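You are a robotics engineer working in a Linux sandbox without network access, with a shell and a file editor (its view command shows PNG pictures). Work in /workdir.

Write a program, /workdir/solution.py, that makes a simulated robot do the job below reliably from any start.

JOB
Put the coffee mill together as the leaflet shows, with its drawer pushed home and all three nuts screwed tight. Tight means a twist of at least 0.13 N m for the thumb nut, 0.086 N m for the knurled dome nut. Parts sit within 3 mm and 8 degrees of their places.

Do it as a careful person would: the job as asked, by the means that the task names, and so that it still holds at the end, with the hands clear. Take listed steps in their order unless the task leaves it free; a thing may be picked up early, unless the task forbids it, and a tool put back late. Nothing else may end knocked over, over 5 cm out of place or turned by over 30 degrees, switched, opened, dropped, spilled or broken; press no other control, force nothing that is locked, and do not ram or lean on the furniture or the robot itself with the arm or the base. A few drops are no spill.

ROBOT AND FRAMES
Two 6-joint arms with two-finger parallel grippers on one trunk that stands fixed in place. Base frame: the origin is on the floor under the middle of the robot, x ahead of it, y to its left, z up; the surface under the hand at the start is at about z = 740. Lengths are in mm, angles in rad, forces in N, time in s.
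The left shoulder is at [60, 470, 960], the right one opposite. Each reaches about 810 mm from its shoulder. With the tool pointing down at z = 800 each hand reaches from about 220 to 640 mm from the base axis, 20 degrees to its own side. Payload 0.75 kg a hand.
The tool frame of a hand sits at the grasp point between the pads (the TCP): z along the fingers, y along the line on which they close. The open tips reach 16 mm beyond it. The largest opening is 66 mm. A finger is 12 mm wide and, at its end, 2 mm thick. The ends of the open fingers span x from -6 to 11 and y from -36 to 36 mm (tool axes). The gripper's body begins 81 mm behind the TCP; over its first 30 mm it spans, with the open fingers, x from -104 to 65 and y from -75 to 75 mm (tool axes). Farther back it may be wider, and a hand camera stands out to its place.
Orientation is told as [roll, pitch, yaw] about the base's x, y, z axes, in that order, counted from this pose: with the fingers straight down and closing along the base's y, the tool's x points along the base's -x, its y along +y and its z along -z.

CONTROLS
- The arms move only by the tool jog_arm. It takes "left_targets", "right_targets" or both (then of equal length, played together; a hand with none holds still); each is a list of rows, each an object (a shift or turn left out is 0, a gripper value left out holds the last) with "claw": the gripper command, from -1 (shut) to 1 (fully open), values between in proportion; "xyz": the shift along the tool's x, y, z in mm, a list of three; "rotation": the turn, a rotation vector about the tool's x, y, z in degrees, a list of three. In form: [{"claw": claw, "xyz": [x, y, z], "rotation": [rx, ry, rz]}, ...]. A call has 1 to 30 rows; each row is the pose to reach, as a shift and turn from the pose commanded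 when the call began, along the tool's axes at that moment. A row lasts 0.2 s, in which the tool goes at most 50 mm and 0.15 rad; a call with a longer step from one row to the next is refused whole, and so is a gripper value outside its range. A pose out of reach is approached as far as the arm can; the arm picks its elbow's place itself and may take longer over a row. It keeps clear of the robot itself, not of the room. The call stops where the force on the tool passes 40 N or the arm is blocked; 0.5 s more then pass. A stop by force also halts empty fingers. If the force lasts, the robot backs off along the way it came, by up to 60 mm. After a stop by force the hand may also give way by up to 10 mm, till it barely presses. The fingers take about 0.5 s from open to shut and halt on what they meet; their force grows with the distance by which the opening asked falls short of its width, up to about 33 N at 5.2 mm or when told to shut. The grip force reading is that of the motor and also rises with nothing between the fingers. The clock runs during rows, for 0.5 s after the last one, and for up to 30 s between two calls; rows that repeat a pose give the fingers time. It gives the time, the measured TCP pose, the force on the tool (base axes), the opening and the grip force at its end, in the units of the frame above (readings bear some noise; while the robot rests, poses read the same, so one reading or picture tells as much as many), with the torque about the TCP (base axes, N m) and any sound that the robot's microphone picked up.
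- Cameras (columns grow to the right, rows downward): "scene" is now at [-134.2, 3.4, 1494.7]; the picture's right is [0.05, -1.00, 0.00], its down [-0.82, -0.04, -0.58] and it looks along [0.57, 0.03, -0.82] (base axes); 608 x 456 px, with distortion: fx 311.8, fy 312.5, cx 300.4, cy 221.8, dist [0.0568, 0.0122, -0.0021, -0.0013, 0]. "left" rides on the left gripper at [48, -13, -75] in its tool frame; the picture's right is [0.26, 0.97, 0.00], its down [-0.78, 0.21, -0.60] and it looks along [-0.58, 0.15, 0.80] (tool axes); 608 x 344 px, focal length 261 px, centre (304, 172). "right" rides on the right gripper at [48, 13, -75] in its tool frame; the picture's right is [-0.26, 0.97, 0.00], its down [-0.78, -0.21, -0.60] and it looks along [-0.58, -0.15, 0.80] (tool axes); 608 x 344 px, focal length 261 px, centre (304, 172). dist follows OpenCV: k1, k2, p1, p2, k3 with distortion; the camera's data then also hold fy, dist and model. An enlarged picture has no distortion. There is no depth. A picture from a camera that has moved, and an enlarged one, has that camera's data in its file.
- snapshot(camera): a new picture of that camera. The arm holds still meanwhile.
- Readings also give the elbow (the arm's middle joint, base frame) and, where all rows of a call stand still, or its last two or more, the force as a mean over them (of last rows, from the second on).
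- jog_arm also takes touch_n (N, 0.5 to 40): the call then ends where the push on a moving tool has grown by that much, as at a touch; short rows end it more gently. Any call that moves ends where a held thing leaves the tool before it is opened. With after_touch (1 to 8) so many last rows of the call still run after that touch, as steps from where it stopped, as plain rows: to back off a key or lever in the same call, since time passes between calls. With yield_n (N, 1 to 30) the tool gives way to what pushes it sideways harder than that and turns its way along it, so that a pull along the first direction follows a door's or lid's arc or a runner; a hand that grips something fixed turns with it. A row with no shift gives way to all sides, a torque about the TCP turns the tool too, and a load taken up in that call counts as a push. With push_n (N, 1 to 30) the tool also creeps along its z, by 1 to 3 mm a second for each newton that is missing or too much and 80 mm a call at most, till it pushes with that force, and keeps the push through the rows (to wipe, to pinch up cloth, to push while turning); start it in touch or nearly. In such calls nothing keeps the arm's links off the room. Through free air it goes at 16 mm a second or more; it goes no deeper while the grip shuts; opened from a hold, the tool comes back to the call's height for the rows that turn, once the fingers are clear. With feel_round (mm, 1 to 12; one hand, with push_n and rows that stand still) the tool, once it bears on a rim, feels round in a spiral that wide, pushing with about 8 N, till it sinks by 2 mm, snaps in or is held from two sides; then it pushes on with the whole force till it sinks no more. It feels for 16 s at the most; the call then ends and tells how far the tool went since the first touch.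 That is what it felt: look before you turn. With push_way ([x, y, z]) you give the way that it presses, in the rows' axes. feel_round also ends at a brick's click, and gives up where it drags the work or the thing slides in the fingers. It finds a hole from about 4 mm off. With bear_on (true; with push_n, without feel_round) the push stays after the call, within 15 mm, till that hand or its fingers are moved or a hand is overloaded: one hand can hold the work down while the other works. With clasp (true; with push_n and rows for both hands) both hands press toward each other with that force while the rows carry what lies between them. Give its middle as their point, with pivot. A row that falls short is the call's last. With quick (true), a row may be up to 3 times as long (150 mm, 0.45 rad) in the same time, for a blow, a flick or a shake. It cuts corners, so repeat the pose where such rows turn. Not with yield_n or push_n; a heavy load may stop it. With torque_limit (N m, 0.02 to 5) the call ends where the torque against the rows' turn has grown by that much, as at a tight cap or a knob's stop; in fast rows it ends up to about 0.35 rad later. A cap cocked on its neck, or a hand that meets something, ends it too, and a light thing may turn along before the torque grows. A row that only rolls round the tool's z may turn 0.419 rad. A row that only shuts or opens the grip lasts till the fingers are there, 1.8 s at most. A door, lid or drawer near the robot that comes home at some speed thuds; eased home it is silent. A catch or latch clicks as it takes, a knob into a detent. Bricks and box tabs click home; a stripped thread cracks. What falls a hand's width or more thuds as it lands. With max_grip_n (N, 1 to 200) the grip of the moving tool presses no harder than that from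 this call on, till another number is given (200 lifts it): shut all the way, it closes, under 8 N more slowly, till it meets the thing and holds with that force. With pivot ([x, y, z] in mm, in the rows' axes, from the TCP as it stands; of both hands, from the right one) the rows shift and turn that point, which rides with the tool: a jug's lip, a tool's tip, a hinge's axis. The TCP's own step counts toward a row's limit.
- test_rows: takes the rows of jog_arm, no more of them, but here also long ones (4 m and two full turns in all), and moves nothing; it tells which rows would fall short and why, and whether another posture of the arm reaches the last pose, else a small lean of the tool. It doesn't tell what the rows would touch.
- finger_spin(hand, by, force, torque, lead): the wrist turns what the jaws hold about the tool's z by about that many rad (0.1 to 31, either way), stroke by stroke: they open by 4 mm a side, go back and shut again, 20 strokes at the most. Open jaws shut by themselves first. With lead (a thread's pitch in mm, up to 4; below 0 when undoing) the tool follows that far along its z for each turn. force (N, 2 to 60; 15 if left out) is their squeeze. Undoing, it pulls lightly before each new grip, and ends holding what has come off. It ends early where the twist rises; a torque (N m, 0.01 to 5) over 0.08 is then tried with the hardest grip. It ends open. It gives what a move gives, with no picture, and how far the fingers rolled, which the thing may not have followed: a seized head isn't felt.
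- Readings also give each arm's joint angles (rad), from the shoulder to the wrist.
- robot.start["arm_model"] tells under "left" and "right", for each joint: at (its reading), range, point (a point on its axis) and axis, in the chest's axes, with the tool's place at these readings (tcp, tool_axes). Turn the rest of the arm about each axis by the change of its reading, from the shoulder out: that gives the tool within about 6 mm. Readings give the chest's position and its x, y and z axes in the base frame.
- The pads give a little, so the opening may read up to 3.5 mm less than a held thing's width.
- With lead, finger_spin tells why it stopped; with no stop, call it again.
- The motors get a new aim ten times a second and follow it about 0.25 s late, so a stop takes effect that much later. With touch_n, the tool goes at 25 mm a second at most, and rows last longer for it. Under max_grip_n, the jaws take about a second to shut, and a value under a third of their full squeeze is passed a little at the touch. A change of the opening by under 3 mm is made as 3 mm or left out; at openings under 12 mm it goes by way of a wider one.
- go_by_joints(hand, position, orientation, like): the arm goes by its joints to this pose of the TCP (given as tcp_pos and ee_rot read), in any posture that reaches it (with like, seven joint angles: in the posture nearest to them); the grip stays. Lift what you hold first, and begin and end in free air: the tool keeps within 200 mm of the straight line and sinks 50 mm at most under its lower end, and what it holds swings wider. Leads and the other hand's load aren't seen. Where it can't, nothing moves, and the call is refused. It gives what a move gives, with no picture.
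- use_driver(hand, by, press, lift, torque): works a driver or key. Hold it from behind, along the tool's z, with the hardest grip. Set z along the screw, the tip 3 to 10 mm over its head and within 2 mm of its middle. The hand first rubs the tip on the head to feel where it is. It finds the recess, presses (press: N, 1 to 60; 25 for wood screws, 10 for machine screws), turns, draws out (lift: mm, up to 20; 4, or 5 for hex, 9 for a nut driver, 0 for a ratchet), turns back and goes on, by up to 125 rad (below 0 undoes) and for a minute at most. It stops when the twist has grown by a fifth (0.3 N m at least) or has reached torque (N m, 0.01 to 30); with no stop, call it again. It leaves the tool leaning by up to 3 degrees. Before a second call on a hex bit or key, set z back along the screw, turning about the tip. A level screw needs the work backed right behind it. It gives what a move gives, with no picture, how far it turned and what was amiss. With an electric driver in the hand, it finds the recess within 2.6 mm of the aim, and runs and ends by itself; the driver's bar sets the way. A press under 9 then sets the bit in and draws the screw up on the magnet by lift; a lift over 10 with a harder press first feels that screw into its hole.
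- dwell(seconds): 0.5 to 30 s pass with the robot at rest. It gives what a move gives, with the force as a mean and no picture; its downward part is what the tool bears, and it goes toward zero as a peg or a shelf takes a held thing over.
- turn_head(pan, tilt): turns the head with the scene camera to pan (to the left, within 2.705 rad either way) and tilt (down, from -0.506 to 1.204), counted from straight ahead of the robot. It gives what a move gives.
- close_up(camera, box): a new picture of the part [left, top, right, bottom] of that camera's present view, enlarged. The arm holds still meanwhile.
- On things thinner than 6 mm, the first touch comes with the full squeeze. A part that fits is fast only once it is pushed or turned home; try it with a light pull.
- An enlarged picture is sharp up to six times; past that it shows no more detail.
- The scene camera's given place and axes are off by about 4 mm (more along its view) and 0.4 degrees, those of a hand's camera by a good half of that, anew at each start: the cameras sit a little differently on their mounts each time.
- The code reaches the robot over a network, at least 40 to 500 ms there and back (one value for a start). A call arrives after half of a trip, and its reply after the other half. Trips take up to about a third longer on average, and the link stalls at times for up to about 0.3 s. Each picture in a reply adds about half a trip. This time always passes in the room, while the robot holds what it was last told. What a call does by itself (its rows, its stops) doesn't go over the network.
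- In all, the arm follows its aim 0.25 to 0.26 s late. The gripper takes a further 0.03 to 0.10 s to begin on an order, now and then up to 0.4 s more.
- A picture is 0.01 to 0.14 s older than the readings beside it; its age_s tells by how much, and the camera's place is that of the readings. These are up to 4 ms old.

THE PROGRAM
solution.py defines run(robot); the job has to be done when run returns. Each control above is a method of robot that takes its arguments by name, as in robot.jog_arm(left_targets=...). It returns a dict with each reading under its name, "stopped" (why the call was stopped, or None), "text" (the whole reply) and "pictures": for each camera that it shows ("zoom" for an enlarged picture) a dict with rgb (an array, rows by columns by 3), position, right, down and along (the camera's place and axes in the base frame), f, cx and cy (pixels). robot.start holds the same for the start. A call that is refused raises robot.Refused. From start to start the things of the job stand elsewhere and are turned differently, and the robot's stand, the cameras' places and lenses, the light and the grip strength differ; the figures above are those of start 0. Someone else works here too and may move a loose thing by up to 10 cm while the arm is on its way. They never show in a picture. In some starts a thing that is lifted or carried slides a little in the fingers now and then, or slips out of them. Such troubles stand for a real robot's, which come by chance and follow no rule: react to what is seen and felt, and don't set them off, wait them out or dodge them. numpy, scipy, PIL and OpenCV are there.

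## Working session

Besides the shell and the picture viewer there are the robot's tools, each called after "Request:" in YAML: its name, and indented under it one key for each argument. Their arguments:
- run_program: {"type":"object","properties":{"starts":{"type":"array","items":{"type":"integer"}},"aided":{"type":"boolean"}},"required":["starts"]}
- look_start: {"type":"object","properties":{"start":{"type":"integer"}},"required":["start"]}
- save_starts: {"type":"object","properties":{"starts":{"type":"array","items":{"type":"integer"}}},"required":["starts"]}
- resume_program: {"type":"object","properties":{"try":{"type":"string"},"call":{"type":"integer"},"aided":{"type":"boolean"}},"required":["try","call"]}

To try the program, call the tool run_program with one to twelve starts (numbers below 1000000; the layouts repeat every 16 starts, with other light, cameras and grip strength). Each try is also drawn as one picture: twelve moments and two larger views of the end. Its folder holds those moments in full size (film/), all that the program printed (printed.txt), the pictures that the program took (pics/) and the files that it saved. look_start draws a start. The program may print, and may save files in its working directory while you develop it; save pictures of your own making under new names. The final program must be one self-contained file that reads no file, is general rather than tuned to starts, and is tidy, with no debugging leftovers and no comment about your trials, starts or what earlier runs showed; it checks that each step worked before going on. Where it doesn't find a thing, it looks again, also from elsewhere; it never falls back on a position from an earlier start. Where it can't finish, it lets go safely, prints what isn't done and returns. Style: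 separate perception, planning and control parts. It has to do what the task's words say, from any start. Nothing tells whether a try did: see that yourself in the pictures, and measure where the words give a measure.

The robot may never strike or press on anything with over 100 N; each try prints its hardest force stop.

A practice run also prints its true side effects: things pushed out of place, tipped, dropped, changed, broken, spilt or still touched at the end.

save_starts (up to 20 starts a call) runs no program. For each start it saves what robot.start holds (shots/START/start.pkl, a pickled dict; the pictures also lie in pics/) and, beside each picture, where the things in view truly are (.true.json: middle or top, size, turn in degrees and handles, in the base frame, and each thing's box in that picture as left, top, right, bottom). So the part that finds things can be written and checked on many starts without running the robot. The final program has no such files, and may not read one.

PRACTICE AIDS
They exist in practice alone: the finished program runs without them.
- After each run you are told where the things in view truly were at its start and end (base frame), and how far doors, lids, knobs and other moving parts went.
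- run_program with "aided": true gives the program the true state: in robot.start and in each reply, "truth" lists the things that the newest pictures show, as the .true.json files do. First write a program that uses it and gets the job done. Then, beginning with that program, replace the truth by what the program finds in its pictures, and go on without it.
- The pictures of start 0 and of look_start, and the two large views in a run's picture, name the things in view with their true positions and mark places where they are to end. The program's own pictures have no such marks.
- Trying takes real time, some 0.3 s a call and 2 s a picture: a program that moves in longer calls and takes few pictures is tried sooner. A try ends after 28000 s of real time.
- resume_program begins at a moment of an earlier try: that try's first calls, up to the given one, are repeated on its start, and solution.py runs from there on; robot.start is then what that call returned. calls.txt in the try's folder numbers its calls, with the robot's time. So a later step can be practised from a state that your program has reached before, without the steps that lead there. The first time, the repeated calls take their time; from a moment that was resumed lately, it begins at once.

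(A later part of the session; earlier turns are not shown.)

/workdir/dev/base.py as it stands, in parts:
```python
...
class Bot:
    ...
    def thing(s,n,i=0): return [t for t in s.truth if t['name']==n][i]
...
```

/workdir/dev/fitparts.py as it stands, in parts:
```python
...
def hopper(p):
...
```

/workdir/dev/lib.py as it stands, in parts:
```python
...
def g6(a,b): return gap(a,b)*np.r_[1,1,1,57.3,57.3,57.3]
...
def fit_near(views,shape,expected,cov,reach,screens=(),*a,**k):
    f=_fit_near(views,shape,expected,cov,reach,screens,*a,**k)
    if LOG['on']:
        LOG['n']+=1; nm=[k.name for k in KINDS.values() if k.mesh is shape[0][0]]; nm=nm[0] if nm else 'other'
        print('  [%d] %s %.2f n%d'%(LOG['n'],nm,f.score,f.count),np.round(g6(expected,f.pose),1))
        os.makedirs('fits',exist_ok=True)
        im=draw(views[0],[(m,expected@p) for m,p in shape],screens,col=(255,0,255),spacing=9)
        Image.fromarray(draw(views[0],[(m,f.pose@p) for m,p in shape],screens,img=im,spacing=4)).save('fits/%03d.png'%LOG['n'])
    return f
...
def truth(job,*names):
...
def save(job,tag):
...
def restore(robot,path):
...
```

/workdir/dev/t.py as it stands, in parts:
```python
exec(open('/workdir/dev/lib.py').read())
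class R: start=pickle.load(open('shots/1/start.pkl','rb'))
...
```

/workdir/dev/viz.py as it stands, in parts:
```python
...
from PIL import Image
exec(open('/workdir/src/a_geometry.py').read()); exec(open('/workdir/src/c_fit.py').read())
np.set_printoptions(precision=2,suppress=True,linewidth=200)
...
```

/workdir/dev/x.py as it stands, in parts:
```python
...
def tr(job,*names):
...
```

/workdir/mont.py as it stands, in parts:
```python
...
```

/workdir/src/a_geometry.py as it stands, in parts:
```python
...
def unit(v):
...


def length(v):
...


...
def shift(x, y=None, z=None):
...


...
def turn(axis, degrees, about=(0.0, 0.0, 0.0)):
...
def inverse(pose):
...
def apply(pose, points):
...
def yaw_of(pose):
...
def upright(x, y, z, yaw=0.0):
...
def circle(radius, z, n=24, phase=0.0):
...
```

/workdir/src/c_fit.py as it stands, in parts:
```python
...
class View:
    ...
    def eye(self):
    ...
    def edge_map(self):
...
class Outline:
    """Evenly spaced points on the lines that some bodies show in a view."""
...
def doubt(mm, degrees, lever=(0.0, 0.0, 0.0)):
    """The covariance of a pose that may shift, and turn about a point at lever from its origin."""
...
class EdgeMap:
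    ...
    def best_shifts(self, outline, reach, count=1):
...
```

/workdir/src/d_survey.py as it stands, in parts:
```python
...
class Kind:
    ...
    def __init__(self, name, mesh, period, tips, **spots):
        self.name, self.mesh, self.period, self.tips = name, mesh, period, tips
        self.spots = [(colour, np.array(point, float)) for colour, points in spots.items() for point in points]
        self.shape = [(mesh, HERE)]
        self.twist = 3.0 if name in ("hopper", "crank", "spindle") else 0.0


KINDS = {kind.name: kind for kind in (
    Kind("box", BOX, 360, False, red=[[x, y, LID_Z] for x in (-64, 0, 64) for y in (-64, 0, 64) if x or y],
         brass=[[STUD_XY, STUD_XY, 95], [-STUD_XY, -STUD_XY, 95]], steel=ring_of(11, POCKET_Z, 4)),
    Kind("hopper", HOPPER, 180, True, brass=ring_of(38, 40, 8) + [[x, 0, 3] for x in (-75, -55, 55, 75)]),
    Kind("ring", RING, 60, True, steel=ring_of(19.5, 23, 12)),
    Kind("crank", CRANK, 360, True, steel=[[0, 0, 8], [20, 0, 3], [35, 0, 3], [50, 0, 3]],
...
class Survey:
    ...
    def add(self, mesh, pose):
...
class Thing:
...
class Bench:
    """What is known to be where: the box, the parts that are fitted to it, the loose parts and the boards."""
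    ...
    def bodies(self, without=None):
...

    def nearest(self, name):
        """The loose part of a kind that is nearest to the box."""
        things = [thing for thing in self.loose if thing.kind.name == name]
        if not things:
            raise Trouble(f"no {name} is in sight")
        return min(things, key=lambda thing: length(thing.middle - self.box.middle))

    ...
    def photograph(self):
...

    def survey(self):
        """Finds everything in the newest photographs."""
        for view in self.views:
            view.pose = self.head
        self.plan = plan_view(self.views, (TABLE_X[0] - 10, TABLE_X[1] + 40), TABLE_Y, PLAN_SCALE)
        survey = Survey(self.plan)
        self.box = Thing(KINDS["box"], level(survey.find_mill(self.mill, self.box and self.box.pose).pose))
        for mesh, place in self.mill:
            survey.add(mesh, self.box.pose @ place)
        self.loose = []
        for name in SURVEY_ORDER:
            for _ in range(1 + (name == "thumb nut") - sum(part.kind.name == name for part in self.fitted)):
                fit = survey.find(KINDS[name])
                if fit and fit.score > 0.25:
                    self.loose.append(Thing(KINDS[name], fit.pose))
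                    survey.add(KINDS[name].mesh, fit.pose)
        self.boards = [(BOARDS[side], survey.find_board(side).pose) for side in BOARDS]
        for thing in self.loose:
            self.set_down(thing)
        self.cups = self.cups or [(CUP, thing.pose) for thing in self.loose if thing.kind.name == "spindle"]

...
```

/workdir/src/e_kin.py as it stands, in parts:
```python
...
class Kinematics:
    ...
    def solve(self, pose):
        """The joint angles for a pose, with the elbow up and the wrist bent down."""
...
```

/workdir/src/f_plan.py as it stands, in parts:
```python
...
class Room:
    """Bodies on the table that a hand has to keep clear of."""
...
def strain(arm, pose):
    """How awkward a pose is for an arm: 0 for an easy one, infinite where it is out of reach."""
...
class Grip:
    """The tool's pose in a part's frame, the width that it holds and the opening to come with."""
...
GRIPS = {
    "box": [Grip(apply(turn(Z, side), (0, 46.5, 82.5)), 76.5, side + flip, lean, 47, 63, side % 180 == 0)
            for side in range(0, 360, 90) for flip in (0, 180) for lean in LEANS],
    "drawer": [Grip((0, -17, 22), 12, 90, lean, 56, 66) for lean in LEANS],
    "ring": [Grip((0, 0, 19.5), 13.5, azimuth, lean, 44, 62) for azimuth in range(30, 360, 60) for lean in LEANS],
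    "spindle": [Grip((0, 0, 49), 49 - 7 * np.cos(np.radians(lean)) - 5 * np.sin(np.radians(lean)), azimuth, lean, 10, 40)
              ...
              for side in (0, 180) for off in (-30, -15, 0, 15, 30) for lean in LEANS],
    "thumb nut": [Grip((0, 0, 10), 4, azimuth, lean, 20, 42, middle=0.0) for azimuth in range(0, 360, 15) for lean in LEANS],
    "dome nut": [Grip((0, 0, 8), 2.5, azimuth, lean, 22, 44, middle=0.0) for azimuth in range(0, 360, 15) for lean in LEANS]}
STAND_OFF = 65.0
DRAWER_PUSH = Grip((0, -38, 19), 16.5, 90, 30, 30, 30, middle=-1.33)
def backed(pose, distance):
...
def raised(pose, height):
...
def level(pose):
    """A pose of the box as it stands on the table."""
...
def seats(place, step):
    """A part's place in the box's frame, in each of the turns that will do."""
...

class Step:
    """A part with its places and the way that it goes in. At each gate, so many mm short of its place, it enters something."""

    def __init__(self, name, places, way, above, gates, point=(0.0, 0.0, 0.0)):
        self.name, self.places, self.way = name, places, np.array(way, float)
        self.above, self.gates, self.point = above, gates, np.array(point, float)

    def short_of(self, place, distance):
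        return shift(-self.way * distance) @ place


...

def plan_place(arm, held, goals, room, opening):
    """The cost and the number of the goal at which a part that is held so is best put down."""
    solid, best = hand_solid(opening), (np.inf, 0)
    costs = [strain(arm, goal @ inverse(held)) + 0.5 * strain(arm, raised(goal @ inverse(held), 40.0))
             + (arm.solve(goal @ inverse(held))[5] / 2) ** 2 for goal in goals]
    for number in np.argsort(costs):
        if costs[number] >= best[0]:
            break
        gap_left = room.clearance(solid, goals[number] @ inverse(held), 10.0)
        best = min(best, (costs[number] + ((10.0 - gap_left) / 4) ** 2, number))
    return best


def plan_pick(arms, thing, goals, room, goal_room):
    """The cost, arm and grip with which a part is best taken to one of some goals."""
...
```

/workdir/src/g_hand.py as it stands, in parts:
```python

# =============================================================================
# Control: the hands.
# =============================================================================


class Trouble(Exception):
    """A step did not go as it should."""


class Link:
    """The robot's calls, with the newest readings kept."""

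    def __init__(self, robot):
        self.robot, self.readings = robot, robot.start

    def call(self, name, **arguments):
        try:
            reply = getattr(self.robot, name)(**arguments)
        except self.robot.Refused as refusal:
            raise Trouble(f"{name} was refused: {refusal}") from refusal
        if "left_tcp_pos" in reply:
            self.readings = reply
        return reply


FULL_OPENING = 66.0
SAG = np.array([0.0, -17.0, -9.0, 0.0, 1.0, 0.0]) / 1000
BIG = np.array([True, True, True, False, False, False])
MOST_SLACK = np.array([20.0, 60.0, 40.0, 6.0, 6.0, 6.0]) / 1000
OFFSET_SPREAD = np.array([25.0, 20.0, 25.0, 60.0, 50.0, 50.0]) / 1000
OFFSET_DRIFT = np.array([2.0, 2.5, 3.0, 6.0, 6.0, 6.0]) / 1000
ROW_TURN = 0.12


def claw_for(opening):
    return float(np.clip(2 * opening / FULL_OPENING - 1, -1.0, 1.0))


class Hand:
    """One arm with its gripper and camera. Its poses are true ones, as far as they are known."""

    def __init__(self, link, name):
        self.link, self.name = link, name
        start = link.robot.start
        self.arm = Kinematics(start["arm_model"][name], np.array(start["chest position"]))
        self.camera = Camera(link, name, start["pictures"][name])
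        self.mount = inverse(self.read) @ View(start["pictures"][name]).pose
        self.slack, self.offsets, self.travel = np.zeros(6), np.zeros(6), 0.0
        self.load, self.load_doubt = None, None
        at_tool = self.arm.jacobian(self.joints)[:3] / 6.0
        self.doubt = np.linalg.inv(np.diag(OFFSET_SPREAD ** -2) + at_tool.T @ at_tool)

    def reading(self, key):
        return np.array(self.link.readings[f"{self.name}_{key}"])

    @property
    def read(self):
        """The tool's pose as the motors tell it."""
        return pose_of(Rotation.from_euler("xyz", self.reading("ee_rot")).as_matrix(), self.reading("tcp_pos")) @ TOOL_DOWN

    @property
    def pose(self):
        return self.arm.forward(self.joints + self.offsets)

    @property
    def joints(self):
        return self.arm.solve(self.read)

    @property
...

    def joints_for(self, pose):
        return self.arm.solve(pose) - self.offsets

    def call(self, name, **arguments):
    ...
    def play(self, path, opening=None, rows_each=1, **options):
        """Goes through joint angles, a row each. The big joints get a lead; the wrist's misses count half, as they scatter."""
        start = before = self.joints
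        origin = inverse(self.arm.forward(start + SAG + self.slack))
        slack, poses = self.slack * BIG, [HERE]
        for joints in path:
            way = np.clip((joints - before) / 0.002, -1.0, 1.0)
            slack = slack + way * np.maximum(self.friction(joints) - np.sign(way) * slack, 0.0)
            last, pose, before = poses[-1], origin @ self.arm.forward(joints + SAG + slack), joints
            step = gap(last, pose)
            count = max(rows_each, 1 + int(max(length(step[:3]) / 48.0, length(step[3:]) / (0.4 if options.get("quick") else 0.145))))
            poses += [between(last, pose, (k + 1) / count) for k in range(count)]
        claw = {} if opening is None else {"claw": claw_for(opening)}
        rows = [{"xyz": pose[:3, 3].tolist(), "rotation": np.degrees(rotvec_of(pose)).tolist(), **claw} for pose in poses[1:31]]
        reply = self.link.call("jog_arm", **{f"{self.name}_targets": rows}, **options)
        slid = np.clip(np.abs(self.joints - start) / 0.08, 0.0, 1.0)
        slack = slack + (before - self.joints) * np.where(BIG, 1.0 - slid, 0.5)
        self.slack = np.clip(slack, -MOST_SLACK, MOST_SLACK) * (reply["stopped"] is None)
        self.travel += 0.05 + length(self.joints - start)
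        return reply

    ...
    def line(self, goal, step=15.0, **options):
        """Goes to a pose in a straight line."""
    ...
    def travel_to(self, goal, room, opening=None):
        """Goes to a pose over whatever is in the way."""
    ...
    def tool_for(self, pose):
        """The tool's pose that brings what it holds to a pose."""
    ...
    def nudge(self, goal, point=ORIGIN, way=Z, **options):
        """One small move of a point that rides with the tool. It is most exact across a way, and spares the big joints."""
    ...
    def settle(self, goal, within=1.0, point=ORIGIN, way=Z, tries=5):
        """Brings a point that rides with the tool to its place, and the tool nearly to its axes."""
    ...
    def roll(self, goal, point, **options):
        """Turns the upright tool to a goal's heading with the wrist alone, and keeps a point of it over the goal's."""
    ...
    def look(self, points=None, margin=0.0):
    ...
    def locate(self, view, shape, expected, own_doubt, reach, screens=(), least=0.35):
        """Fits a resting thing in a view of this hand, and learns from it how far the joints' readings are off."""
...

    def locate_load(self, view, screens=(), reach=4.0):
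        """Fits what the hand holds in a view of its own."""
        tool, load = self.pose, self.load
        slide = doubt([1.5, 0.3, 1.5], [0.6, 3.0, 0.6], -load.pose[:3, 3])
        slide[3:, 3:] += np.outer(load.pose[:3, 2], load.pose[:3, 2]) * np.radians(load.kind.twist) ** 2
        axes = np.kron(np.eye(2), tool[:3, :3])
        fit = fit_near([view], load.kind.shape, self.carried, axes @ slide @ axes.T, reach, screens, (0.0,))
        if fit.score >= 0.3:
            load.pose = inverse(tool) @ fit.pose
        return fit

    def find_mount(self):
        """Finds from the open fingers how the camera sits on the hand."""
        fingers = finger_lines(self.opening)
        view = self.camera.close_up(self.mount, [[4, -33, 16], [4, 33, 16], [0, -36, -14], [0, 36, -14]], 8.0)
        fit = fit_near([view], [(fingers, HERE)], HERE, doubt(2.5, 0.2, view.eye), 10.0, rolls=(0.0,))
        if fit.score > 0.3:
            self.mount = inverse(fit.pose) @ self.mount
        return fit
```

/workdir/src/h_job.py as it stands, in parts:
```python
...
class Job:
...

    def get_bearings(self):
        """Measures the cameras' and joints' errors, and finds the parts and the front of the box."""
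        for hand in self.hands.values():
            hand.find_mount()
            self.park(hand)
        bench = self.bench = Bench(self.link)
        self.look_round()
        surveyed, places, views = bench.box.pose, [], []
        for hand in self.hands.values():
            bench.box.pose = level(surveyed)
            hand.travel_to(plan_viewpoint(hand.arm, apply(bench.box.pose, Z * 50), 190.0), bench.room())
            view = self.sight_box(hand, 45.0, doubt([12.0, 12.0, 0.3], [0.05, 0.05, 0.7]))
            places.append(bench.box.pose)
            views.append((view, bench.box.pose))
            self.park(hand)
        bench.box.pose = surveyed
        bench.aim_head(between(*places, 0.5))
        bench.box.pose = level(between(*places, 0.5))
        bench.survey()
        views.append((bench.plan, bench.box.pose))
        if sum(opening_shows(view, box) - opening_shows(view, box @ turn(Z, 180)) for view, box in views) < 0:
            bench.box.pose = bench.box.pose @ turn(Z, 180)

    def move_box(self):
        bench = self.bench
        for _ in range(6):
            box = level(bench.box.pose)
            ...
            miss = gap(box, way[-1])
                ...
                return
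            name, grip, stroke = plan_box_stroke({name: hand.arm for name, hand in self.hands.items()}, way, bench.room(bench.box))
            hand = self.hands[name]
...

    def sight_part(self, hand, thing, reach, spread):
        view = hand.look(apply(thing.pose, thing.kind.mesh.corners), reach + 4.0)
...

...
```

View /workdir/pics/a.png

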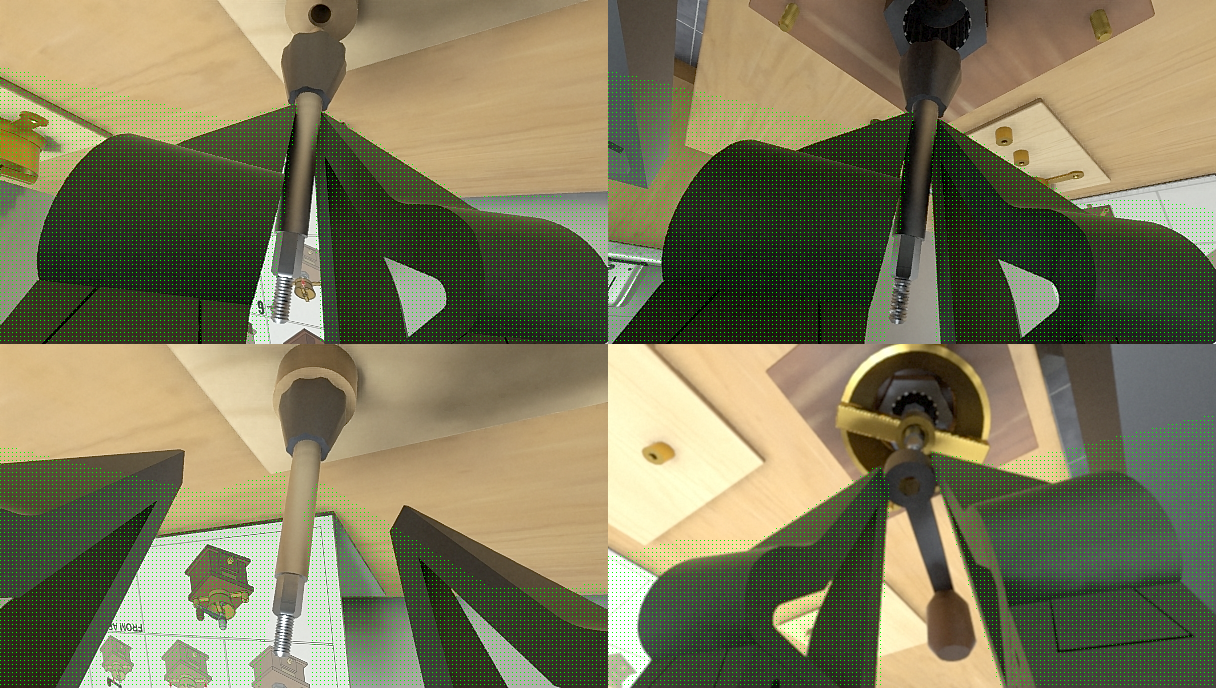

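```bash
cd /workdir && cp -r src /tmp/src_1610 && python3 - <<'E'
p='/workdir/src/f_plan.py'; s=open(p).read()
s=s.replace('''Grip((0, 0, 10), 4, azimuth, lean, 20, 42, middle=0.0)''','''Grip((0, 0, 10), 4, azimuth, lean, 19.5, 42)''')
s=s.replace('''Grip((0, 0, 8), 2.5, azimuth, lean, 22, 44, middle=0.0)''','''Grip((0, 0, 7), 2, azimuth, lean, 21.5, 44)''')
a=s.index('class Step:'); b=s.index('def plan_place')
s=s[:a]+'''class Thread:
    """How a nut is screwed down: how far, with what twist, and how the fingers stand over its seat."""

    def __init__(self, run, least, wanted, tips, headings):
        self.run, self.least, self.wanted, self.tips, self.headings = run, least, wanted, tips, headings


class Step:
    """A part with its places and the way that it goes in. At each gate, so many mm short of its place, it enters something."""

    def __init__(self, name, places, way, above, gates, point=ORIGIN, thread=None):
        self.name, self.places, self.way = name, places, np.array(way, float)
        self.above, self.gates, self.point, self.thread = above, gates, np.array(point, float), thread

    def short_of(self, place, distance):
        return shift(-self.way * distance) @ place


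CRANK_Z = 146.0
STUD_THREAD = Thread(6.2, 0.13, 0.21, 9.0, (45, 225))
SPINDLE_THREAD = Thread(4.8, 0.086, 0.15, 5.0, range(0, 360, 15))
STEPS = [Step("drawer", [shift(0, -28.4, 9.5)], Y, 112.0, [88.6], (0, 57, 0)),
         Step("ring", seats(shift(0, 0, POCKET_Z), 60), -Z, 32.0, [11.3]),
         Step("spindle", seats(shift(0, 0, 60.7), 15), -Z, 54.0, [24.0, 14.0]),
         Step("hopper", seats(upright(0, 0, LID_Z + 1, 45), 180), -Z, 98.0, [40.5, 15.7], (0, 0, 30)),
         Step("thumb nut", seats(shift(STUD_XY, STUD_XY, 96.9), 15), -Z, 24.0, [5.8], thread=STUD_THREAD),
         Step("thumb nut", seats(shift(-STUD_XY, -STUD_XY, 96.9), 15), -Z, 24.0, [5.8], thread=STUD_THREAD),
         Step("crank", seats(shift(0, 0, CRANK_Z), 60), -Z, 38.0, [22.2, 11.4]),
         Step("dome nut", seats(shift(0, 0, CRANK_Z + 16.8), 15), -Z, 22.0, [5.4], thread=SPINDLE_THREAD)]
BLOCK_HEADING = 70.0
SPINDLE_PLAY = 0.8


def plan_places(step, bench):
    """A step's places, as what is already fitted has left them."""
    if step.name == "crank":
        places = [turn(Z, yaw_of(bench.part("spindle").pose)) @ place for place in step.places]
        return [place for place in places if 30 <= (yaw_of(bench.box.pose @ place) - BLOCK_HEADING) % 360 < 150]
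    if step.name == "dome nut":
        return [shift(bench.part("crank").pose[:3, 0] * [1, 1, 0] * SPINDLE_PLAY) @ place for place in step.places]
    return step.places


def plan_block(box):
    """The pose in which a level hand's shut fingers stand in the way of the crank's knob."""
    return shift(box[:3, 3]) @ turn(Z, BLOCK_HEADING) @ shift(71.0, 0.0, CRANK_Z + 12) @ turn(Y, 88) @ TOOL_DOWN


STROKE = 45.0
PIVOT = np.array([2.5, 0.0, 10.0])


def plan_strokes(arm, box, seat, thread):
    """The tool's pose in the box's frame halfway through a stroke on a nut."""
    def cost(stance):
        ends = [box @ stance @ turn(Z, angle, PIVOT) for angle in (-STROKE, 0.0, STROKE)]
        return sum(strain(arm, pose) + (arm.solve(pose)[5] / 2) ** 2 for pose in ends)

    return min((upright(*seat + Z * thread.tips, angle) @ TOOL_DOWN @ shift(-PIVOT[0], 0.0, -16.0) for angle in thread.headings),
               key=cost)


'''+s[b:]
open(p,'w').write(s)

p='/workdir/src/d_survey.py'; s=open(p).read()
s=s.replace('''    def nearest(self, name):''','''    def part(self, name):
        """The part of a kind that was fitted last."""
        return [part for part in self.fitted if part.kind.name == name][-1]

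    def nearest(self, name):''')
s=s.replace('''    def survey(self):
        """Finds everything in the newest photographs."""''','''    def survey(self, held=()):
        """Finds everything in the newest photographs, but for the things that are held."""''')
s=s.replace("for part in self.fitted)):\n                fit = survey.find","for part in (*self.fitted, *held))):\n                fit = survey.find")
open(p,'w').write(s)

p='/workdir/src/c_fit.py'; s=open(p).read()
s+='''

def fit_best(view, shape, guesses, covariance, reach, screens=(), least_count=20):
    """Fits a shape that lies within reach mm of one of many guesses."""
    starts = []
    for guess in guesses:
        middle = apply(guess @ shape[0][1], shape[0][0].middle)
        outline = Outline(view, [(mesh, guess @ place) for mesh, place in shape], screens, 6.0, 150)
        match = view.edge_map.best_shifts(outline, reach * view.focal / length(middle - view.eye))[0][0]
        starts.append((match * min(len(outline) / least_count, 1.0), guess))
    starts.sort(key=lambda start: -start[0])
    fits = [fit_near([view], shape, guess, covariance, reach, screens, (0.0,)) for _, guess in starts[:2]]
    return max(fits, key=lambda fit: fit.score * min(fit.count / least_count, 1.0))
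'''
open(p,'w').write(s)

p='/workdir/src/g_hand.py'; s=open(p).read()
s=s.replace("self.load, self.load_doubt = None, None","self.load, self.load_width = None, 0.0")
s=s.replace('''        self.slack = np.clip(slack, -MOST_SLACK, MOST_SLACK) * (reply["stopped"] is None)
        self.travel += 0.05 + length(self.joints - start)
''','''        self.slack = -SAG if reply["stopped"] else np.clip(slack, -MOST_SLACK, MOST_SLACK)
        self.travel += 0.05 + length((self.joints - start)[:5]) + 0.1 * abs((self.joints - start)[5])
        if self.load and self.opening < self.load_width - 5.0:
            name, self.load = self.load.kind.name, None
            raise Trouble(f"the {name} has slipped out of the fingers")
''')
a=s.index('    def locate_load'); b=s.index('    def find_mount')
s=s[:a]+'''    def locate_load(self, view, screens=()):
        """Fits what the hand holds in a view of its own. It may have slid down or swung round between the pads."""
        tool, load = self.pose, self.load
        play = doubt([1.5, 0.3, 1.5], [0.6, 3.0, 0.6], -load.pose[:3, 3])
        play[3:, 3:] += np.outer(load.pose[:3, 2], load.pose[:3, 2]) * np.radians(load.kind.twist) ** 2
        axes = np.kron(np.eye(2), tool[:3, :3])
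        play = axes @ play @ axes.T
        fit = fit_near([view], load.kind.shape, self.carried, play, 4.0, screens, (0.0,))
        down = unit(-tool[2, :3] * [1, 0, 1])
        guesses = [tool @ shift(down * drop) @ turn(Y, swing, PIVOT) @ load.pose
                   for drop in np.arange(0.0, load.kind.slide + 1, 4.0) for swing in range(-18, 19, 6) if drop or swing]
        slid = fit_best(view, load.kind.shape, guesses, play, 2.5, screens, max(20, fit.count // 2))
        if slid.score > fit.score + 0.06 and slid.count > fit.count / 2:
            print("  SLID", g6(self.carried, slid.pose), fit.score, slid.score)  #dev
            fit = slid
        if fit.score >= 0.3:
            load.pose = inverse(tool) @ fit.pose
        return fit

'''+s[b:]
s=s.replace('''    def joints_for(self, pose):''','''    @property
    def twist(self):
        """The torque against a roll about the tool's z, with the wrist's friction in it."""
        return float(-self.reading("ft_torque") @ self.pose[:3, 2])

    def joints_for(self, pose):''')
s=s.replace('''    def call(self, name, **arguments):
        return self.link.call(name, hand=self.name, **arguments)

''','')
open(p,'w').write(s)

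p='/workdir/src/d_survey.py'; s=open(p).read()
s=s.replace('''        self.twist = 3.0 if name in ("hopper", "crank", "spindle") else 0.0
''','''        self.twist = 3.0 if name in ("hopper", "crank", "spindle") else 0.0
        self.slide = 36.0 if name == "spindle" else 12.0
''')
open(p,'w').write(s)

p='/workdir/src/h_job.py'; s=open(p).read()
a=s.index('    def get_bearings'); b=s.index('    def sight_part')
old=s[a:b]
open(p,'w').write('''
# =============================================================================
# Control: both hands at the bench.
# =============================================================================

BOX_DOUBT = doubt([8.0, 8.0, 0.3], [0.05, 0.05, 3.0])


class Job:
    """The hands with what is known of the bench, and the sightings that tie them together."""

    def __init__(self, robot):
        self.link = Link(robot)
        self.hands = {name: Hand(self.link, name) for name in ("left", "right")}
        self.arms = {name: hand.arm for name, hand in self.hands.items()}
        self.bench = None

    def park(self, hand):
        goal = shift(300.0, 470.0 * np.sign(hand.arm.shoulder[1]), 1080.0) @ TOOL_DOWN
        if length(gap(hand.pose, goal)[:3]) > 30:
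            room = self.bench.room() if self.bench else Room([])
            hand.travel_to(goal, room, opening=None if hand.load else FULL_OPENING)

    def make_way(self, hand):
        for other in self.hands.values():
            if other is not hand:
                self.park(other)

    def look_round(self):
        for hand in self.hands.values():
            self.park(hand)
        self.bench.photograph()
        self.bench.survey([hand.load for hand in self.hands.values() if hand.load])

    def sight_box(self, hand, reach, spread=BOX_DOUBT, view=None, screens=(), without=None):
        """Measures where the box is, and with that how the hand stands."""
        box = self.bench.box
        view = view or hand.look()
        shape = [(BOX, HERE), *(part.body for part in self.bench.fitted if part is not without)]
        fit = hand.locate(view, shape, level(box.pose), spread, reach, screens)
        if fit.score < 0.35:
            raise Trouble("the box is not where it was")
        box.pose = fit.pose
        return view

    def sight_part(self, hand, thing, reach, spread):
        view = hand.look(apply(thing.pose, thing.kind.mesh.corners), reach + 4.0)
        fit = hand.locate(view, thing.kind.shape, thing.pose, spread, reach, self.bench.bodies(thing))
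        if fit.score < 0.35:
            raise Trouble(f"the {thing.kind.name} is not where it was")
        thing.pose = fit.pose

    def sight_work(self, hand, reach=4.0, margin=None):
        """Measures, in one picture, how the part sits in the hand and where the box is."""
        view = hand.look() if margin is None else hand.look(apply(hand.carried, hand.load.kind.mesh.corners), margin)
        hand.locate_load(view, self.bench.bodies() if reach < 10 else ())
        self.sight_box(hand, reach, view=view, screens=[(hand.load.kind.mesh, hand.carried)])

    def sight_fitted(self, hand, part, spread, margin=None):
        """Fits a part where it should sit in the mill, and gives its pose in the box's frame."""
        bench, mesh = self.bench, part.kind.mesh
        view = hand.look() if margin is None else hand.look(apply(bench.box.pose @ part.pose, mesh.corners), margin)
        self.sight_box(hand, 6.0, view=view, screens=[(mesh, bench.box.pose @ part.pose)], without=part)
        others = [(BOX, HERE), *(other.body for other in bench.fitted if other is not part)]
        fit = fit_near([view], part.kind.shape, bench.box.pose @ part.pose, spread, 5.0,
                       [(mesh, bench.box.pose @ place) for mesh, place in others], (0.0,))
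        fit.pose = inverse(bench.box.pose) @ fit.pose
        return fit


def pick(job, thing, goals):
    """Takes a loose part so that it can be put down at one of some goals, and gives the hand that holds it."""
    bench, kind = job.bench, thing.kind
    room = bench.room(thing)
    cost, name, grip = plan_pick(job.arms, thing, goals, room, room)
    if name is None:
        raise Trouble(f"no hand can take the {kind.name}")
    hand = job.hands[name]
    print("PICK", kind.name, name, grip.lean, round(cost, 1))  #dev
    job.make_way(hand)
    hand.travel_to(backed(thing.pose @ grip.pose, STAND_OFF), bench.room(), opening=FULL_OPENING)
    lean = 4.0 if kind.tips else 0.5
    job.sight_part(hand, thing, 20.0, doubt([5, 5, 2], [lean, lean, 6 if kind.period else 0.01]))
    hand.line(backed(thing.pose @ grip.pose, 24.0))
    job.sight_part(hand, thing, 4.0, doubt([1.5, 1.5, 1.5], [lean / 2, lean / 2, 3 if kind.period else 0.01]))
    tool = thing.pose @ grip.pose
    hand.line(backed(tool, 12.0), 6.0, opening=grip.opening)
    hand.line(tool, 5.0)
    hand.settle(tool, 0.7)
    held = inverse(hand.pose) @ thing.pose
    opening = hand.grip(0.0)
    print("  opening", opening, g6(tool, hand.pose), hand.reading("grip_force"))  #dev
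    if not -4.0 < opening - grip.width < 2.0:
        hand.grip(grip.opening)
        hand.line(backed(hand.pose, STAND_OFF))
        raise Trouble(f"the {kind.name} is not between the fingers")
    hand.load, hand.load_width = Thing(kind, shift(0.0, -apply(held, grip.point)[1], 0.0) @ held), opening
    bench.loose.remove(thing)
    hand.line(raised(hand.pose, 25.0), 6.0)
    hand.locate_load(hand.look(apply(hand.carried, kind.mesh.corners), 12.0))
    print("  held", g6(inverse(grip.pose), hand.load.pose), hand.opening)  #dev
    return hand


def take(job, name, goals):
    """The hand that holds a part of a kind, after picking one up if need be."""
    for hand in job.hands.values():
        if hand.load and hand.load.kind.name == name:
            return hand
    return pick(job, job.bench.nearest(name), goals)


DITHERS = [ORIGIN, ORIGIN, *circle(1.2, 0, 3), *circle(2.2, 0, 5)]
HEX_DITHERS = (0, 20, -20, 10, -10, 30, 0, 20, -20, 30)
BLOCKED_N = 6.5


class Insertion:
    """A part in a hand on its way into its place."""

    def __init__(self, job, hand, step, place):
        self.job, self.hand, self.step, self.place = job, hand, step, place

    def aim(self, distance, off=HERE):
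        """The tool's pose that holds the part so far short of its place."""
        return self.hand.tool_for(self.job.bench.box.pose @ self.step.short_of(self.place @ off, distance))

    def standing(self, off=HERE):
        """How far the part is beside its way, and how far short of its place."""
        point, way = self.step.point, self.step.way
        miss = apply(inverse(self.job.bench.box.pose) @ self.hand.carried, point) - apply(self.place @ off, point)
        return length(miss - way * (miss @ way)), float(-miss @ way)

    def feed(self, distance, off=HERE):
        """Moves the part a little, and tells how it then stands."""
        hand = self.hand
        hand.nudge(self.aim(distance, off), apply(hand.load.pose, self.step.point), self.job.bench.box.pose[:3, :3] @ self.step.way)
        print("  feed %.1f" % distance, np.round(self.standing(off), 1), hand.reading("wrist_force"))  #dev
        return self.standing(off)

    def line_up(self, gate, off):
        """Brings the part straight before a gate."""
        if not gate + 4.0 < self.standing()[1] < gate + 14.0:
            self.hand.line(self.aim(gate + 10.0, off), 6.0)
        self.feed(min(self.standing()[1], gate + 8.0), off)
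        self.job.sight_work(self.hand, margin=22.0)
        beside, short = self.standing(off)
        for _ in range(8):
            if beside < 0.8 and short < gate + 4.0:
                break
            beside, short = self.feed(max(short - 2.5, gate + 2.5) if short > gate + 2.5 else max(short, gate + 0.7), off)

    def enter(self, gate):
        """Passes a gate. Where the part bears on the rim, it is lifted and tried a little aside."""
        on_hex = self.step.name == "crank" and gate == self.step.gates[-1]
        for dither, angle in zip(DITHERS, HEX_DITHERS):
            off = turn(Z, angle) if on_hex else shift(dither)
            self.line_up(gate, off)
            (beside, short), pushes = self.standing(off), 0
            for _ in range(7):
                beside, short = self.feed(short if pushes or (beside > 1.4 and short > gate - 1) else short - 2.5, off)
                if short < gate - 2.5:
                    self.place = self.place @ off if on_hex else self.place
                    return
                pushes += self.hand.reading("wrist_force")[2] > BLOCKED_N
                if pushes == 2 or (pushes and beside < 0.6):
                    break
            print("  BLOCKED", self.step.name, gate)  #dev
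        raise Trouble(f"the {self.step.name} does not go in")

    def go_home(self):
        """Passes the gates and lowers the part until it bears."""
        for _ in range(3):
            for gate in self.step.gates:
                if self.standing()[1] > gate - 2.5:
                    self.enter(gate)
            self.hand.line(self.aim(-1.0), 4.0)
            for _ in range(3):
                if self.standing()[1] < 1.5 or self.hand.reading("wrist_force")[2] > BLOCKED_N:
                    break
                self.feed(-1.0)
            self.job.sight_work(self.hand, margin=22.0)
            print("  seen", np.round(self.standing(), 1), self.hand.reading("wrist_force"))  #dev
            if self.standing()[1] < 2.8:
                return
        raise Trouble(f"the {self.step.name} does not go home")

    def let_go(self):
        """Leaves the part in its place, and gives it as it sits in the box's frame."""
        hand, kind = self.hand, self.hand.load.kind
        twist = yaw_of(inverse(self.job.bench.box.pose @ self.place) @ hand.carried)
        hand.load = None
        hand.grip(hand.opening + 14.0)
        hand.line(backed(hand.pose, 55.0))
        hand.grip(FULL_OPENING)
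        return Thing(kind, self.place @ turn(Z, twist if kind.name in ("spindle", "crank") else 0.0))


class Screwing:
    """A hand that turns a nut down its thread, stroke by stroke."""

    def __init__(self, job, hand, nut, thread):
        self.job, self.hand, self.nut, self.thread = job, hand, nut, thread
        self.seat = nut.pose[:3, 3] - Z * thread.run
        self.stance = plan_strokes(hand.arm, job.bench.box.pose, self.seat, thread)
        self.width, self.idle = GRIPS[nut.kind.name][0].width, []

    def tool(self, angle):
        return self.job.bench.box.pose @ self.stance @ turn(Z, angle, PIVOT)

    def come(self):
        """Brings the open fingers round the nut."""
        job, hand = self.job, self.hand
        hand.travel_to(backed(self.tool(0.0), 50.0), job.bench.room(), opening=FULL_OPENING)
        job.sight_box(hand, 15.0)
        hand.line(backed(self.tool(0.0), 20.0))
        job.sight_box(hand, 5.0)
        hand.line(backed(self.tool(0.0), 12.0), 6.0, opening=self.width + 16.0)
        hand.line(self.tool(0.0), 5.0)
        hand.settle(self.tool(0.0), 0.9, PIVOT)
        hand.grip(self.width + 7.0)

    def height(self):
        """Looks how far the nut stands over its seat, and sets the hand round it anew."""
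        hand = self.hand
        hand.roll(self.tool(0.0), PIVOT, quick=True)
        hand.grip(self.width + 16.0)
        fit = self.job.sight_fitted(hand, self.nut, doubt([0.5, 0.5, 3.0], 0.7), 30.0)
        if fit.score < 0.3:
            raise Trouble(f"the {self.nut.kind.name} is not on its thread")
        self.nut.pose = shift(*self.seat[:2], fit.pose[2, 3])
        hand.settle(self.tool(0.0), 1.0, PIVOT)
        hand.grip(self.width + 7.0)
        print("  height %.1f" % (fit.pose[2, 3] - self.seat[2]), np.round(self.idle[-6:], 2))  #dev
        return fit.pose[2, 3] - self.seat[2]

    def take_hold(self, angle):
        self.hand.roll(self.tool(angle), PIVOT, quick=True)
        if not -4.0 < self.hand.grip(0.0) - self.width < 2.0:
            raise Trouble(f"the {self.nut.kind.name} is not between the fingers")

    def stroke(self):
        """Turns the nut on by a quarter, and tells whether it went freely."""
        self.take_hold(-STROKE)
        free = self.hand.roll(self.tool(STROKE), PIVOT, torque_limit=0.1)["stopped"] is None
        self.idle += [self.hand.twist] if free else []
        self.hand.grip(self.width + 7.0)
        return free

    def tighten(self):
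        """Turns the nut on in small steps up to the wanted twist, and gives the twist that it bore."""
        friction, twists = np.median(self.idle or [0.1]), [0.0]
        self.take_hold(-20.0)
        for angle in np.arange(-14.0, 25.0, 4.0):
            self.hand.roll(self.tool(angle), PIVOT)
            twists.append(self.hand.twist - friction)
            if np.mean(twists[-2:]) >= self.thread.wanted or self.hand.opening < self.width - 4.0:
                break
        print("  twists", np.round(twists, 2), round(friction, 3), self.hand.opening)  #dev
        self.hand.grip(self.width + 7.0)
        return max(np.add(twists[1:], twists[:-1])) / 2

    def screw_down(self):
        """Runs the nut down, and tightens it when it bears on its seat."""
        tries = 0
        for _ in range(14):
            free = all(self.stroke() for _ in range(7))
            if self.height() < 2.0 and not free:
                twist, tries = self.tighten(), tries + 1
                if twist >= self.thread.wanted or (tries > 1 and twist >= self.thread.least + 0.03):
                    return
        raise Trouble(f"the {self.nut.kind.name} does not come tight")

    def leave(self):
        self.hand.roll(self.tool(0.0), PIVOT, quick=True)
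        self.hand.grip(self.width + 16.0)
        self.hand.line(backed(self.hand.pose, 50.0))
''')
old=old.replace('self.bench = Bench(self.link)','job.bench = Bench(job.link)').replace('{name: hand.arm for name, hand in self.hands.items()}','job.arms').replace('self.','job.').replace('(self)','(job)')
old='\n'.join(l[4:] if l.startswith('    ') else l for l in old.split('\n')).replace('\ndef move_box','\n\ndef move_box')
open('/workdir/src/i_steps.py','w').write('''
# =============================================================================
# Control: the steps of the job.
# =============================================================================


'''+old+'''
def fit_drawer(job, step):
    """Slides the drawer half way in."""
    bench, place = job.bench, step.places[0]
    hand = take(job, "drawer", [bench.box.pose @ step.short_of(place, 46.0)])
    slide = Insertion(job, hand, step, place)
    hand.travel_to(slide.aim(step.above, shift(Z * 6.0)), bench.room())
    job.sight_work(hand, 15.0)
    for distance, height in ((106.0, 5.0), (101.0, 4.0), (97.0, 2.5), (94.0, 1.0), (92.0, 0.3), (89.0, 0.3), (85.0, 0.3)):
        slide.feed(distance, shift(Z * height))
        if distance == 101.0:
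            job.sight_work(hand)
    hand.line(slide.aim(48.0, shift(Z)), 5.0)
    job.sight_work(hand)
    print("  drawer", g6(place, inverse(bench.box.pose) @ hand.carried), hand.reading("wrist_force"))  #dev
    bench.fitted.append(Thing(KINDS["drawer"], step.short_of(place, slide.standing()[1])))
    hand.load = None
    hand.grip(FULL_OPENING)
    hand.line(backed(hand.pose, 45.0))


def push_drawer(job, step):
    """Pushes the drawer home with a fingertip on either side of its knob."""
    bench, hand, place, pusher = job.bench, job.hands["left"], step.places[0], DRAWER_PUSH.pose
    drawer = bench.part("drawer")
    start = bench.box.pose @ step.short_of(drawer.pose, 8.0) @ pusher
    hand.line(raised(start, 35.0), opening=DRAWER_PUSH.opening)
    hand.line(start)
    hand.settle(start, 1.5)
    hand.line(bench.box.pose @ step.short_of(place, 8.0) @ pusher, 6.0)
    hand.line(bench.box.pose @ step.short_of(place, -3.0) @ pusher, 2.0)
    print("  push", g6(bench.box.pose @ place @ pusher, hand.pose), hand.reading("wrist_force"))  #dev
    hand.line(raised(bench.box.pose @ step.short_of(place, 40.0) @ pusher, 15.0), opening=FULL_OPENING)
    drawer.pose = place
    fit = job.sight_fitted(hand, drawer, doubt([0.5, 3, 0.5], 0.5))
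    print("  CHECK drawer", g6(place, fit.pose))  #dev


def fit_part(job, step):
    """Lowers a part into its place."""
    bench = job.bench
    places = plan_places(step, bench)
    hand = take(job, step.name, [bench.box.pose @ place for place in places])
    goals = [bench.box.pose @ place for place in places]
    insertion = Insertion(job, hand, step, places[plan_place(hand.arm, hand.load.pose, goals, bench.room(), hand.opening)[1]])
    hand.travel_to(insertion.aim(step.above), bench.room())
    job.sight_work(hand, 15.0)
    insertion.go_home()
    part = insertion.let_go()
    bench.fitted.append(part)
    fit = job.sight_fitted(hand, part, doubt(2.0, 5.0 if step.name == "crank" else 2.0))
    print("  CHECK", step.name, g6(part.pose, fit.pose))  #dev
    if step.name == "crank":
        part.pose = fit.pose


def screw_thumb_nut(job, step):
    hand = job.hands["right"]
    job.make_way(hand)
    screwing = Screwing(job, hand, job.bench.part(step.name), step.thread)
    screwing.come()
    screwing.screw_down()
    screwing.leave()


def screw_dome_nut(job, step):
    """The spindle turns freely, so the left hand stands in the crank's way meanwhile."""
    bench, left, right = job.bench, job.hands["left"], job.hands["right"]
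    job.make_way(left)
    left.travel_to(raised(backed(plan_block(bench.box.pose), 80.0), 30.0), bench.room(), opening=FULL_OPENING)
    job.sight_box(left, 30.0)
    left.line(backed(plan_block(bench.box.pose), 50.0))
    job.sight_box(left, 8.0)
    left.grip(0.0)
    left.line(plan_block(bench.box.pose), 8.0)
    left.settle(plan_block(bench.box.pose), 2.5)
    screwing = Screwing(job, right, bench.part(step.name), step.thread)
    screwing.come()
    screwing.screw_down()
    left.line(backed(left.pose, 70.0))
    job.park(left)
    screwing.leave()
''')
E
cat > solution.py <<'E'
exec(open('/workdir/dev/lib.py').read()); exec(open('/workdir/dev/x.py').read())
def run(robot):
    job=restore(robot,'/workdir/runs/017_start1/hopper.pkl'); bench=job.bench
    job.arms={n:h.arm for n,h in job.hands.items()}
    bench.fitted[2].pose[2,3]=60.7; bench.fitted[3].pose[2,3]=87.0
    for k in (4,5):
        fit_part(job,STEPS[k]); screw_thumb_nut(job,STEPS[k]); print(tr(job,'thumb')); save(job,'nut%d'%k)
    fit_part(job,STEPS[6]); save(job,'crank')
    fit_part(job,STEPS[7]); print(tr(job,'crank','dome')); save(job,'dome')
    screw_dome_nut(job,STEPS[7]); save(job,'tight'); job.park(job.hands['right']); truth(job,'')
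E
python3 - <<'E'
p='/workdir/dev/lib.py'; s=open(p).read()
s=s.replace("    if LOG['on']:\n","    if LOG['on'] and sys._getframe(1).f_code.co_name!='fit_best' and sys._getframe(2).f_code.co_name!='fit_best':\n")
open(p,'w').write(s)
E
python3 -c "exec(open('/workdir/dev/lib.py').read())"
```

```text
(no output)
```

Request:
resume_program:
  try: "017_start1"
  call: 234
  aided: true

```text
start 1: the program crashed; ended at 879 s after 330 calls; force stops 0; side effects: none; picture: runs/026_start1/film.png
truly, at the start (base frame, mm): coffee mill box middle [585.0, 14.0, 791.0], turned 80.0 degrees; mill drawer middle [500.0, 296.0, 769.0], turned 143.0 degrees; ring burr middle [492.0, 176.0, 762.0], turned -5.0 degrees; burr spindle middle [667.0, 184.0, 804.0], turned -90.0 degrees; mill hopper middle [655.0, -205.0, 776.0], turned -90.0 degrees; mill crank middle [423.0, -264.0, 758.0], turned 24.0 degrees; thumb nut middle [553.0, -165.0, 758.0], turned -104.0 degrees; thumb nut middle [494.0, -156.0, 758.0], turned 69.0 degrees; knurled dome nut middle [576.0, -355.0, 750.0], turned -166.0 degrees; burr board middle [597.0, 229.0, 752.0], turned -90.0 degrees
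truly, at the end (base frame, mm): coffee mill box middle [294.0, -79.0, 791.0], turned 179.0 degrees; mill drawer middle [294.0, -50.0, 769.0], turned 179.0 degrees; ring burr middle [294.0, -79.0, 827.0], turned 59.0 degrees; burr spindle middle [294.0, -80.0, 855.0], turned -110.0 degrees; mill hopper middle [294.0, -80.0, 853.0], turned -136.0 degrees; mill crank middle [423.0, -264.0, 758.0], turned 24.0 degrees; thumb nut middle [347.0, -28.0, 840.0], turned 25.0 degrees; thumb nut middle [242.0, -131.0, 839.0], turned -87.0 degrees; hopper board middle [595.0, -205.0, 745.0], turned -90.0 degrees; burr board middle [596.0, 229.0, 752.0], turned -90.0 degrees
thumb nut 0.61 n188 [ 0.3  0.3  0.3  0.1  0.3 -0. ]
  held [-0.42  0.08 -0.46 -0.28 -0.16  0.25] 18.9
  [25] thumb nut 0.61 n68 [ 0.2  0.2 -0.5 -0.3  0.1 -0. ]
  [26] box 0.68 n47 [-1.6 -0.5 -0.  -0.4  0.   0.1]
  feed 13.5 [ 1.2 13.3] [-1.4 -3.4  1.5]
  [27] thumb nut 0.65 n134 [-0.2 -0.2  0.4  0.1 -0.  -0. ]
  [28] box 0.63 n28 [ 0.6  0.2  0.3 -0.1 -0.1  0.1]
  feed 10.9 [0.8 8.4] [-0.6 -1.7  2.3]
  feed 5.9 [0.7 5.7] [-1.3 -3.2  2.7]
  feed 3.2 [0.7 4.6] [3.5 5.4 6.5]
  feed 2.1 [0.7 2.4] [3.5 2.3 3.2]
  [29] thumb nut 0.60 n133 [-0.1 -0.1  0.1 -0.   0.2 -0. ]
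  [30] box 0.66 n28 [-0.  -0.3  0.2 -0.1 -0.1 -0.2]
  seen [ 0.3 -0.2] [ -9.9 -15.8   4.4]
  [31] box 0.77 n64 [-0.9 -0.2 -0.2 -0.1  0.1  0.4]
  [32] thumb nut 0.57 n55 [ 0.8 -0.1 -0.4 -0.1 -0.2 -0.1]
  CHECK thumb nut [-0.76  0.13 -0.43  0.14  0.21 -0.06]
  [33] box 0.69 n138 [ 1.   1.3  0.7 -0.  -0.1 -0.2]
  [34] box 0.71 n116 [-0.2 -0.8  0.3 -0.1 -0.  -0.1]
  [35] box 0.74 n52 [-0.5 -0.3  0.2 -0.2  0.1  0.3]
  [36] thumb nut 0.59 n119 [ 0.3  0.1 -1.3  0.3  0.4 -0. ]
  height 4.9 [0.06 0.05 0.07 0.12 0.1  0.06]
  [37] box 0.72 n44 [-0.3  0.1  0.  -0.  -0.   0.4]
  [38] thumb nut 0.59 n118 [ 0.4 -0.1 -1.7  0.2  0.4 -0. ]
  height 3.2 [0.12 0.05 0.09 0.09 0.12 0.11]
  [39] box 0.71 n38 [-0.9  0.4  0.3 -0.   0.1  0.4]
  [40] thumb nut 0.58 n118 [ 0.5 -0.  -1.9  0.3  0.4 -0. ]
  height 1.3 [0.09 0.1  0.07 0.04 0.12 0.1 ]
Traceback (most recent call last):
  File "solution.py", line 7, in run
    fit_part(job,STEPS[k]); screw_thumb_nut(job,STEPS[k]); print(tr(job,'thumb')); save(job,'nut%d'%k)
                            ~~~~~~~~~~~~~~~^^^^^^^^^^^^^^
  File "/workdir/src/i_steps.py", line 122, in screw_thumb_nut
    screwing.screw_down()
    ~~~~~~~~~~~~~~~~~~~^^
  File "/workdir/src/h_job.py", line 267, in screw_down
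    free = all(self.stroke() for _ in range(7))
  File "/workdir/src/h_job.py", line 267, in <genexpr>
    free = all(self.stroke() for _ in range(7))
               ~~~~~~~~~~~^^
  File "/workdir/src/h_job.py", line 244, in stroke
    self.take_hold(-STROKE)
    ~~~~~~~~~~~~~~^^^^^^^^^
  File "/workdir/src/h_job.py", line 240, in take_hold
    raise Trouble(f"the {self.nut.kind.name} is not between the fingers")
<run_path>.Trouble: the thumb nut is not between the fingers
```

```bash
cd /workdir && grep -v '^  \[' runs/026_start1/printed.txt | head -40; python3 mont.py pics/a.png 2 1 runs/026_start1/fits/{026,028,034,035,038,040}.png; tail -12 runs/026_start1/calls.txt
```

```text
PICK thumb nut right -5 0.8
  opening 17.7 [ 1.19  0.86  0.43 -0.18 -0.21 -0.19] 33.2
  held [-0.73  0.08 -0.02 -0.09  0.25 -0.07] 17.7
  feed 13.8 [ 1.4 13.4] [ 5.   8.4 -3.4]
  feed 12.4 [ 1.7 10.4] [-4.1 -7.8 -0.7]
  feed 8.3 [1.2 8.6] [-5.  -5.9  1.4]
  feed 8.3 [1.1 8.5] [-4.1 -7.2  0.3]
  feed 8.3 [0.7 8. ] [-2.2 -3.5  0.2]
  feed 5.5 [0.8 5.4] [1.5 4.2 1.4]
  feed 2.9 [0.5 2.3] [ 0.6 -0.8  1.1]
  seen [0.2 1.8] [ 0.7  0.3 10.5]
  CHECK thumb nut [-0.59 -0.56  0.26  0.18 -0.18  0.06]
  height 5.9 [0.09 0.08 0.05 0.1  0.07 0.11]
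  height 4.3 [0.05 0.16 0.08 0.08 0.22 0.06]
  height 2.1 [0.08 0.07 0.07 0.1  0.13 0.14]
  STOP 394 jog_arm stopped in row 4 (right hand): the torque grew by the amount asked; the commanded pose is now the measured one
  height 1.4 [0.1  0.13 0.14 0.12 0.15 0.12]
  twists [0.   0.27 0.27] 0.087 18.6
[('l box', 295.0, -80.0, 791.0, 179.0), ('b nut', 242.0, -131.0, 839.0, -87.0)]
== SAVED nut4 call 410
PICK thumb nut right 10 1.7
  opening 18.9 [-0.53  1.04 -0.28 -0.34  0.38  0.  ] 32.7
  held [-0.42  0.08 -0.46 -0.28 -0.16  0.25] 18.9
  feed 13.5 [ 1.2 13.3] [-1.4 -3.4  1.5]
  feed 10.9 [0.8 8.4] [-0.6 -1.7  2.3]
  feed 5.9 [0.7 5.7] [-1.3 -3.2  2.7]
  feed 3.2 [0.7 4.6] [3.5 5.4 6.5]
  feed 2.1 [0.7 2.4] [3.5 2.3 3.2]
  seen [ 0.3 -0.2] [ -9.9 -15.8   4.4]
  CHECK thumb nut [-0.76  0.13 -0.43  0.14  0.21 -0.06]
  height 4.9 [0.06 0.05 0.07 0.12 0.1  0.06]
  height 3.2 [0.12 0.05 0.09 0.09 0.12 0.11]
  height 1.3 [0.09 0.1  0.07 0.04 0.12 0.1 ]
Traceback (most recent call last):
  File "solution.py", line 7, in run
    fit_part(job,STEPS[k]); screw_thumb_nut(job,STEPS[k]); print(tr(job,'thumb')); save(job,'nut%d'%k)
553 861.0 s jog_arm
554 862.0 s jog_arm
555 863.2 s jog_arm
556 864.2 s jog_arm
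557 868.3 s jog_arm
558 869.3 s jog_arm
559 870.9 s jog_arm
560 871.9 s jog_arm
561 875.8 s jog_arm
562 876.8 s jog_arm
563 878.4 s jog_arm
564 879.4 s jog_arm
```

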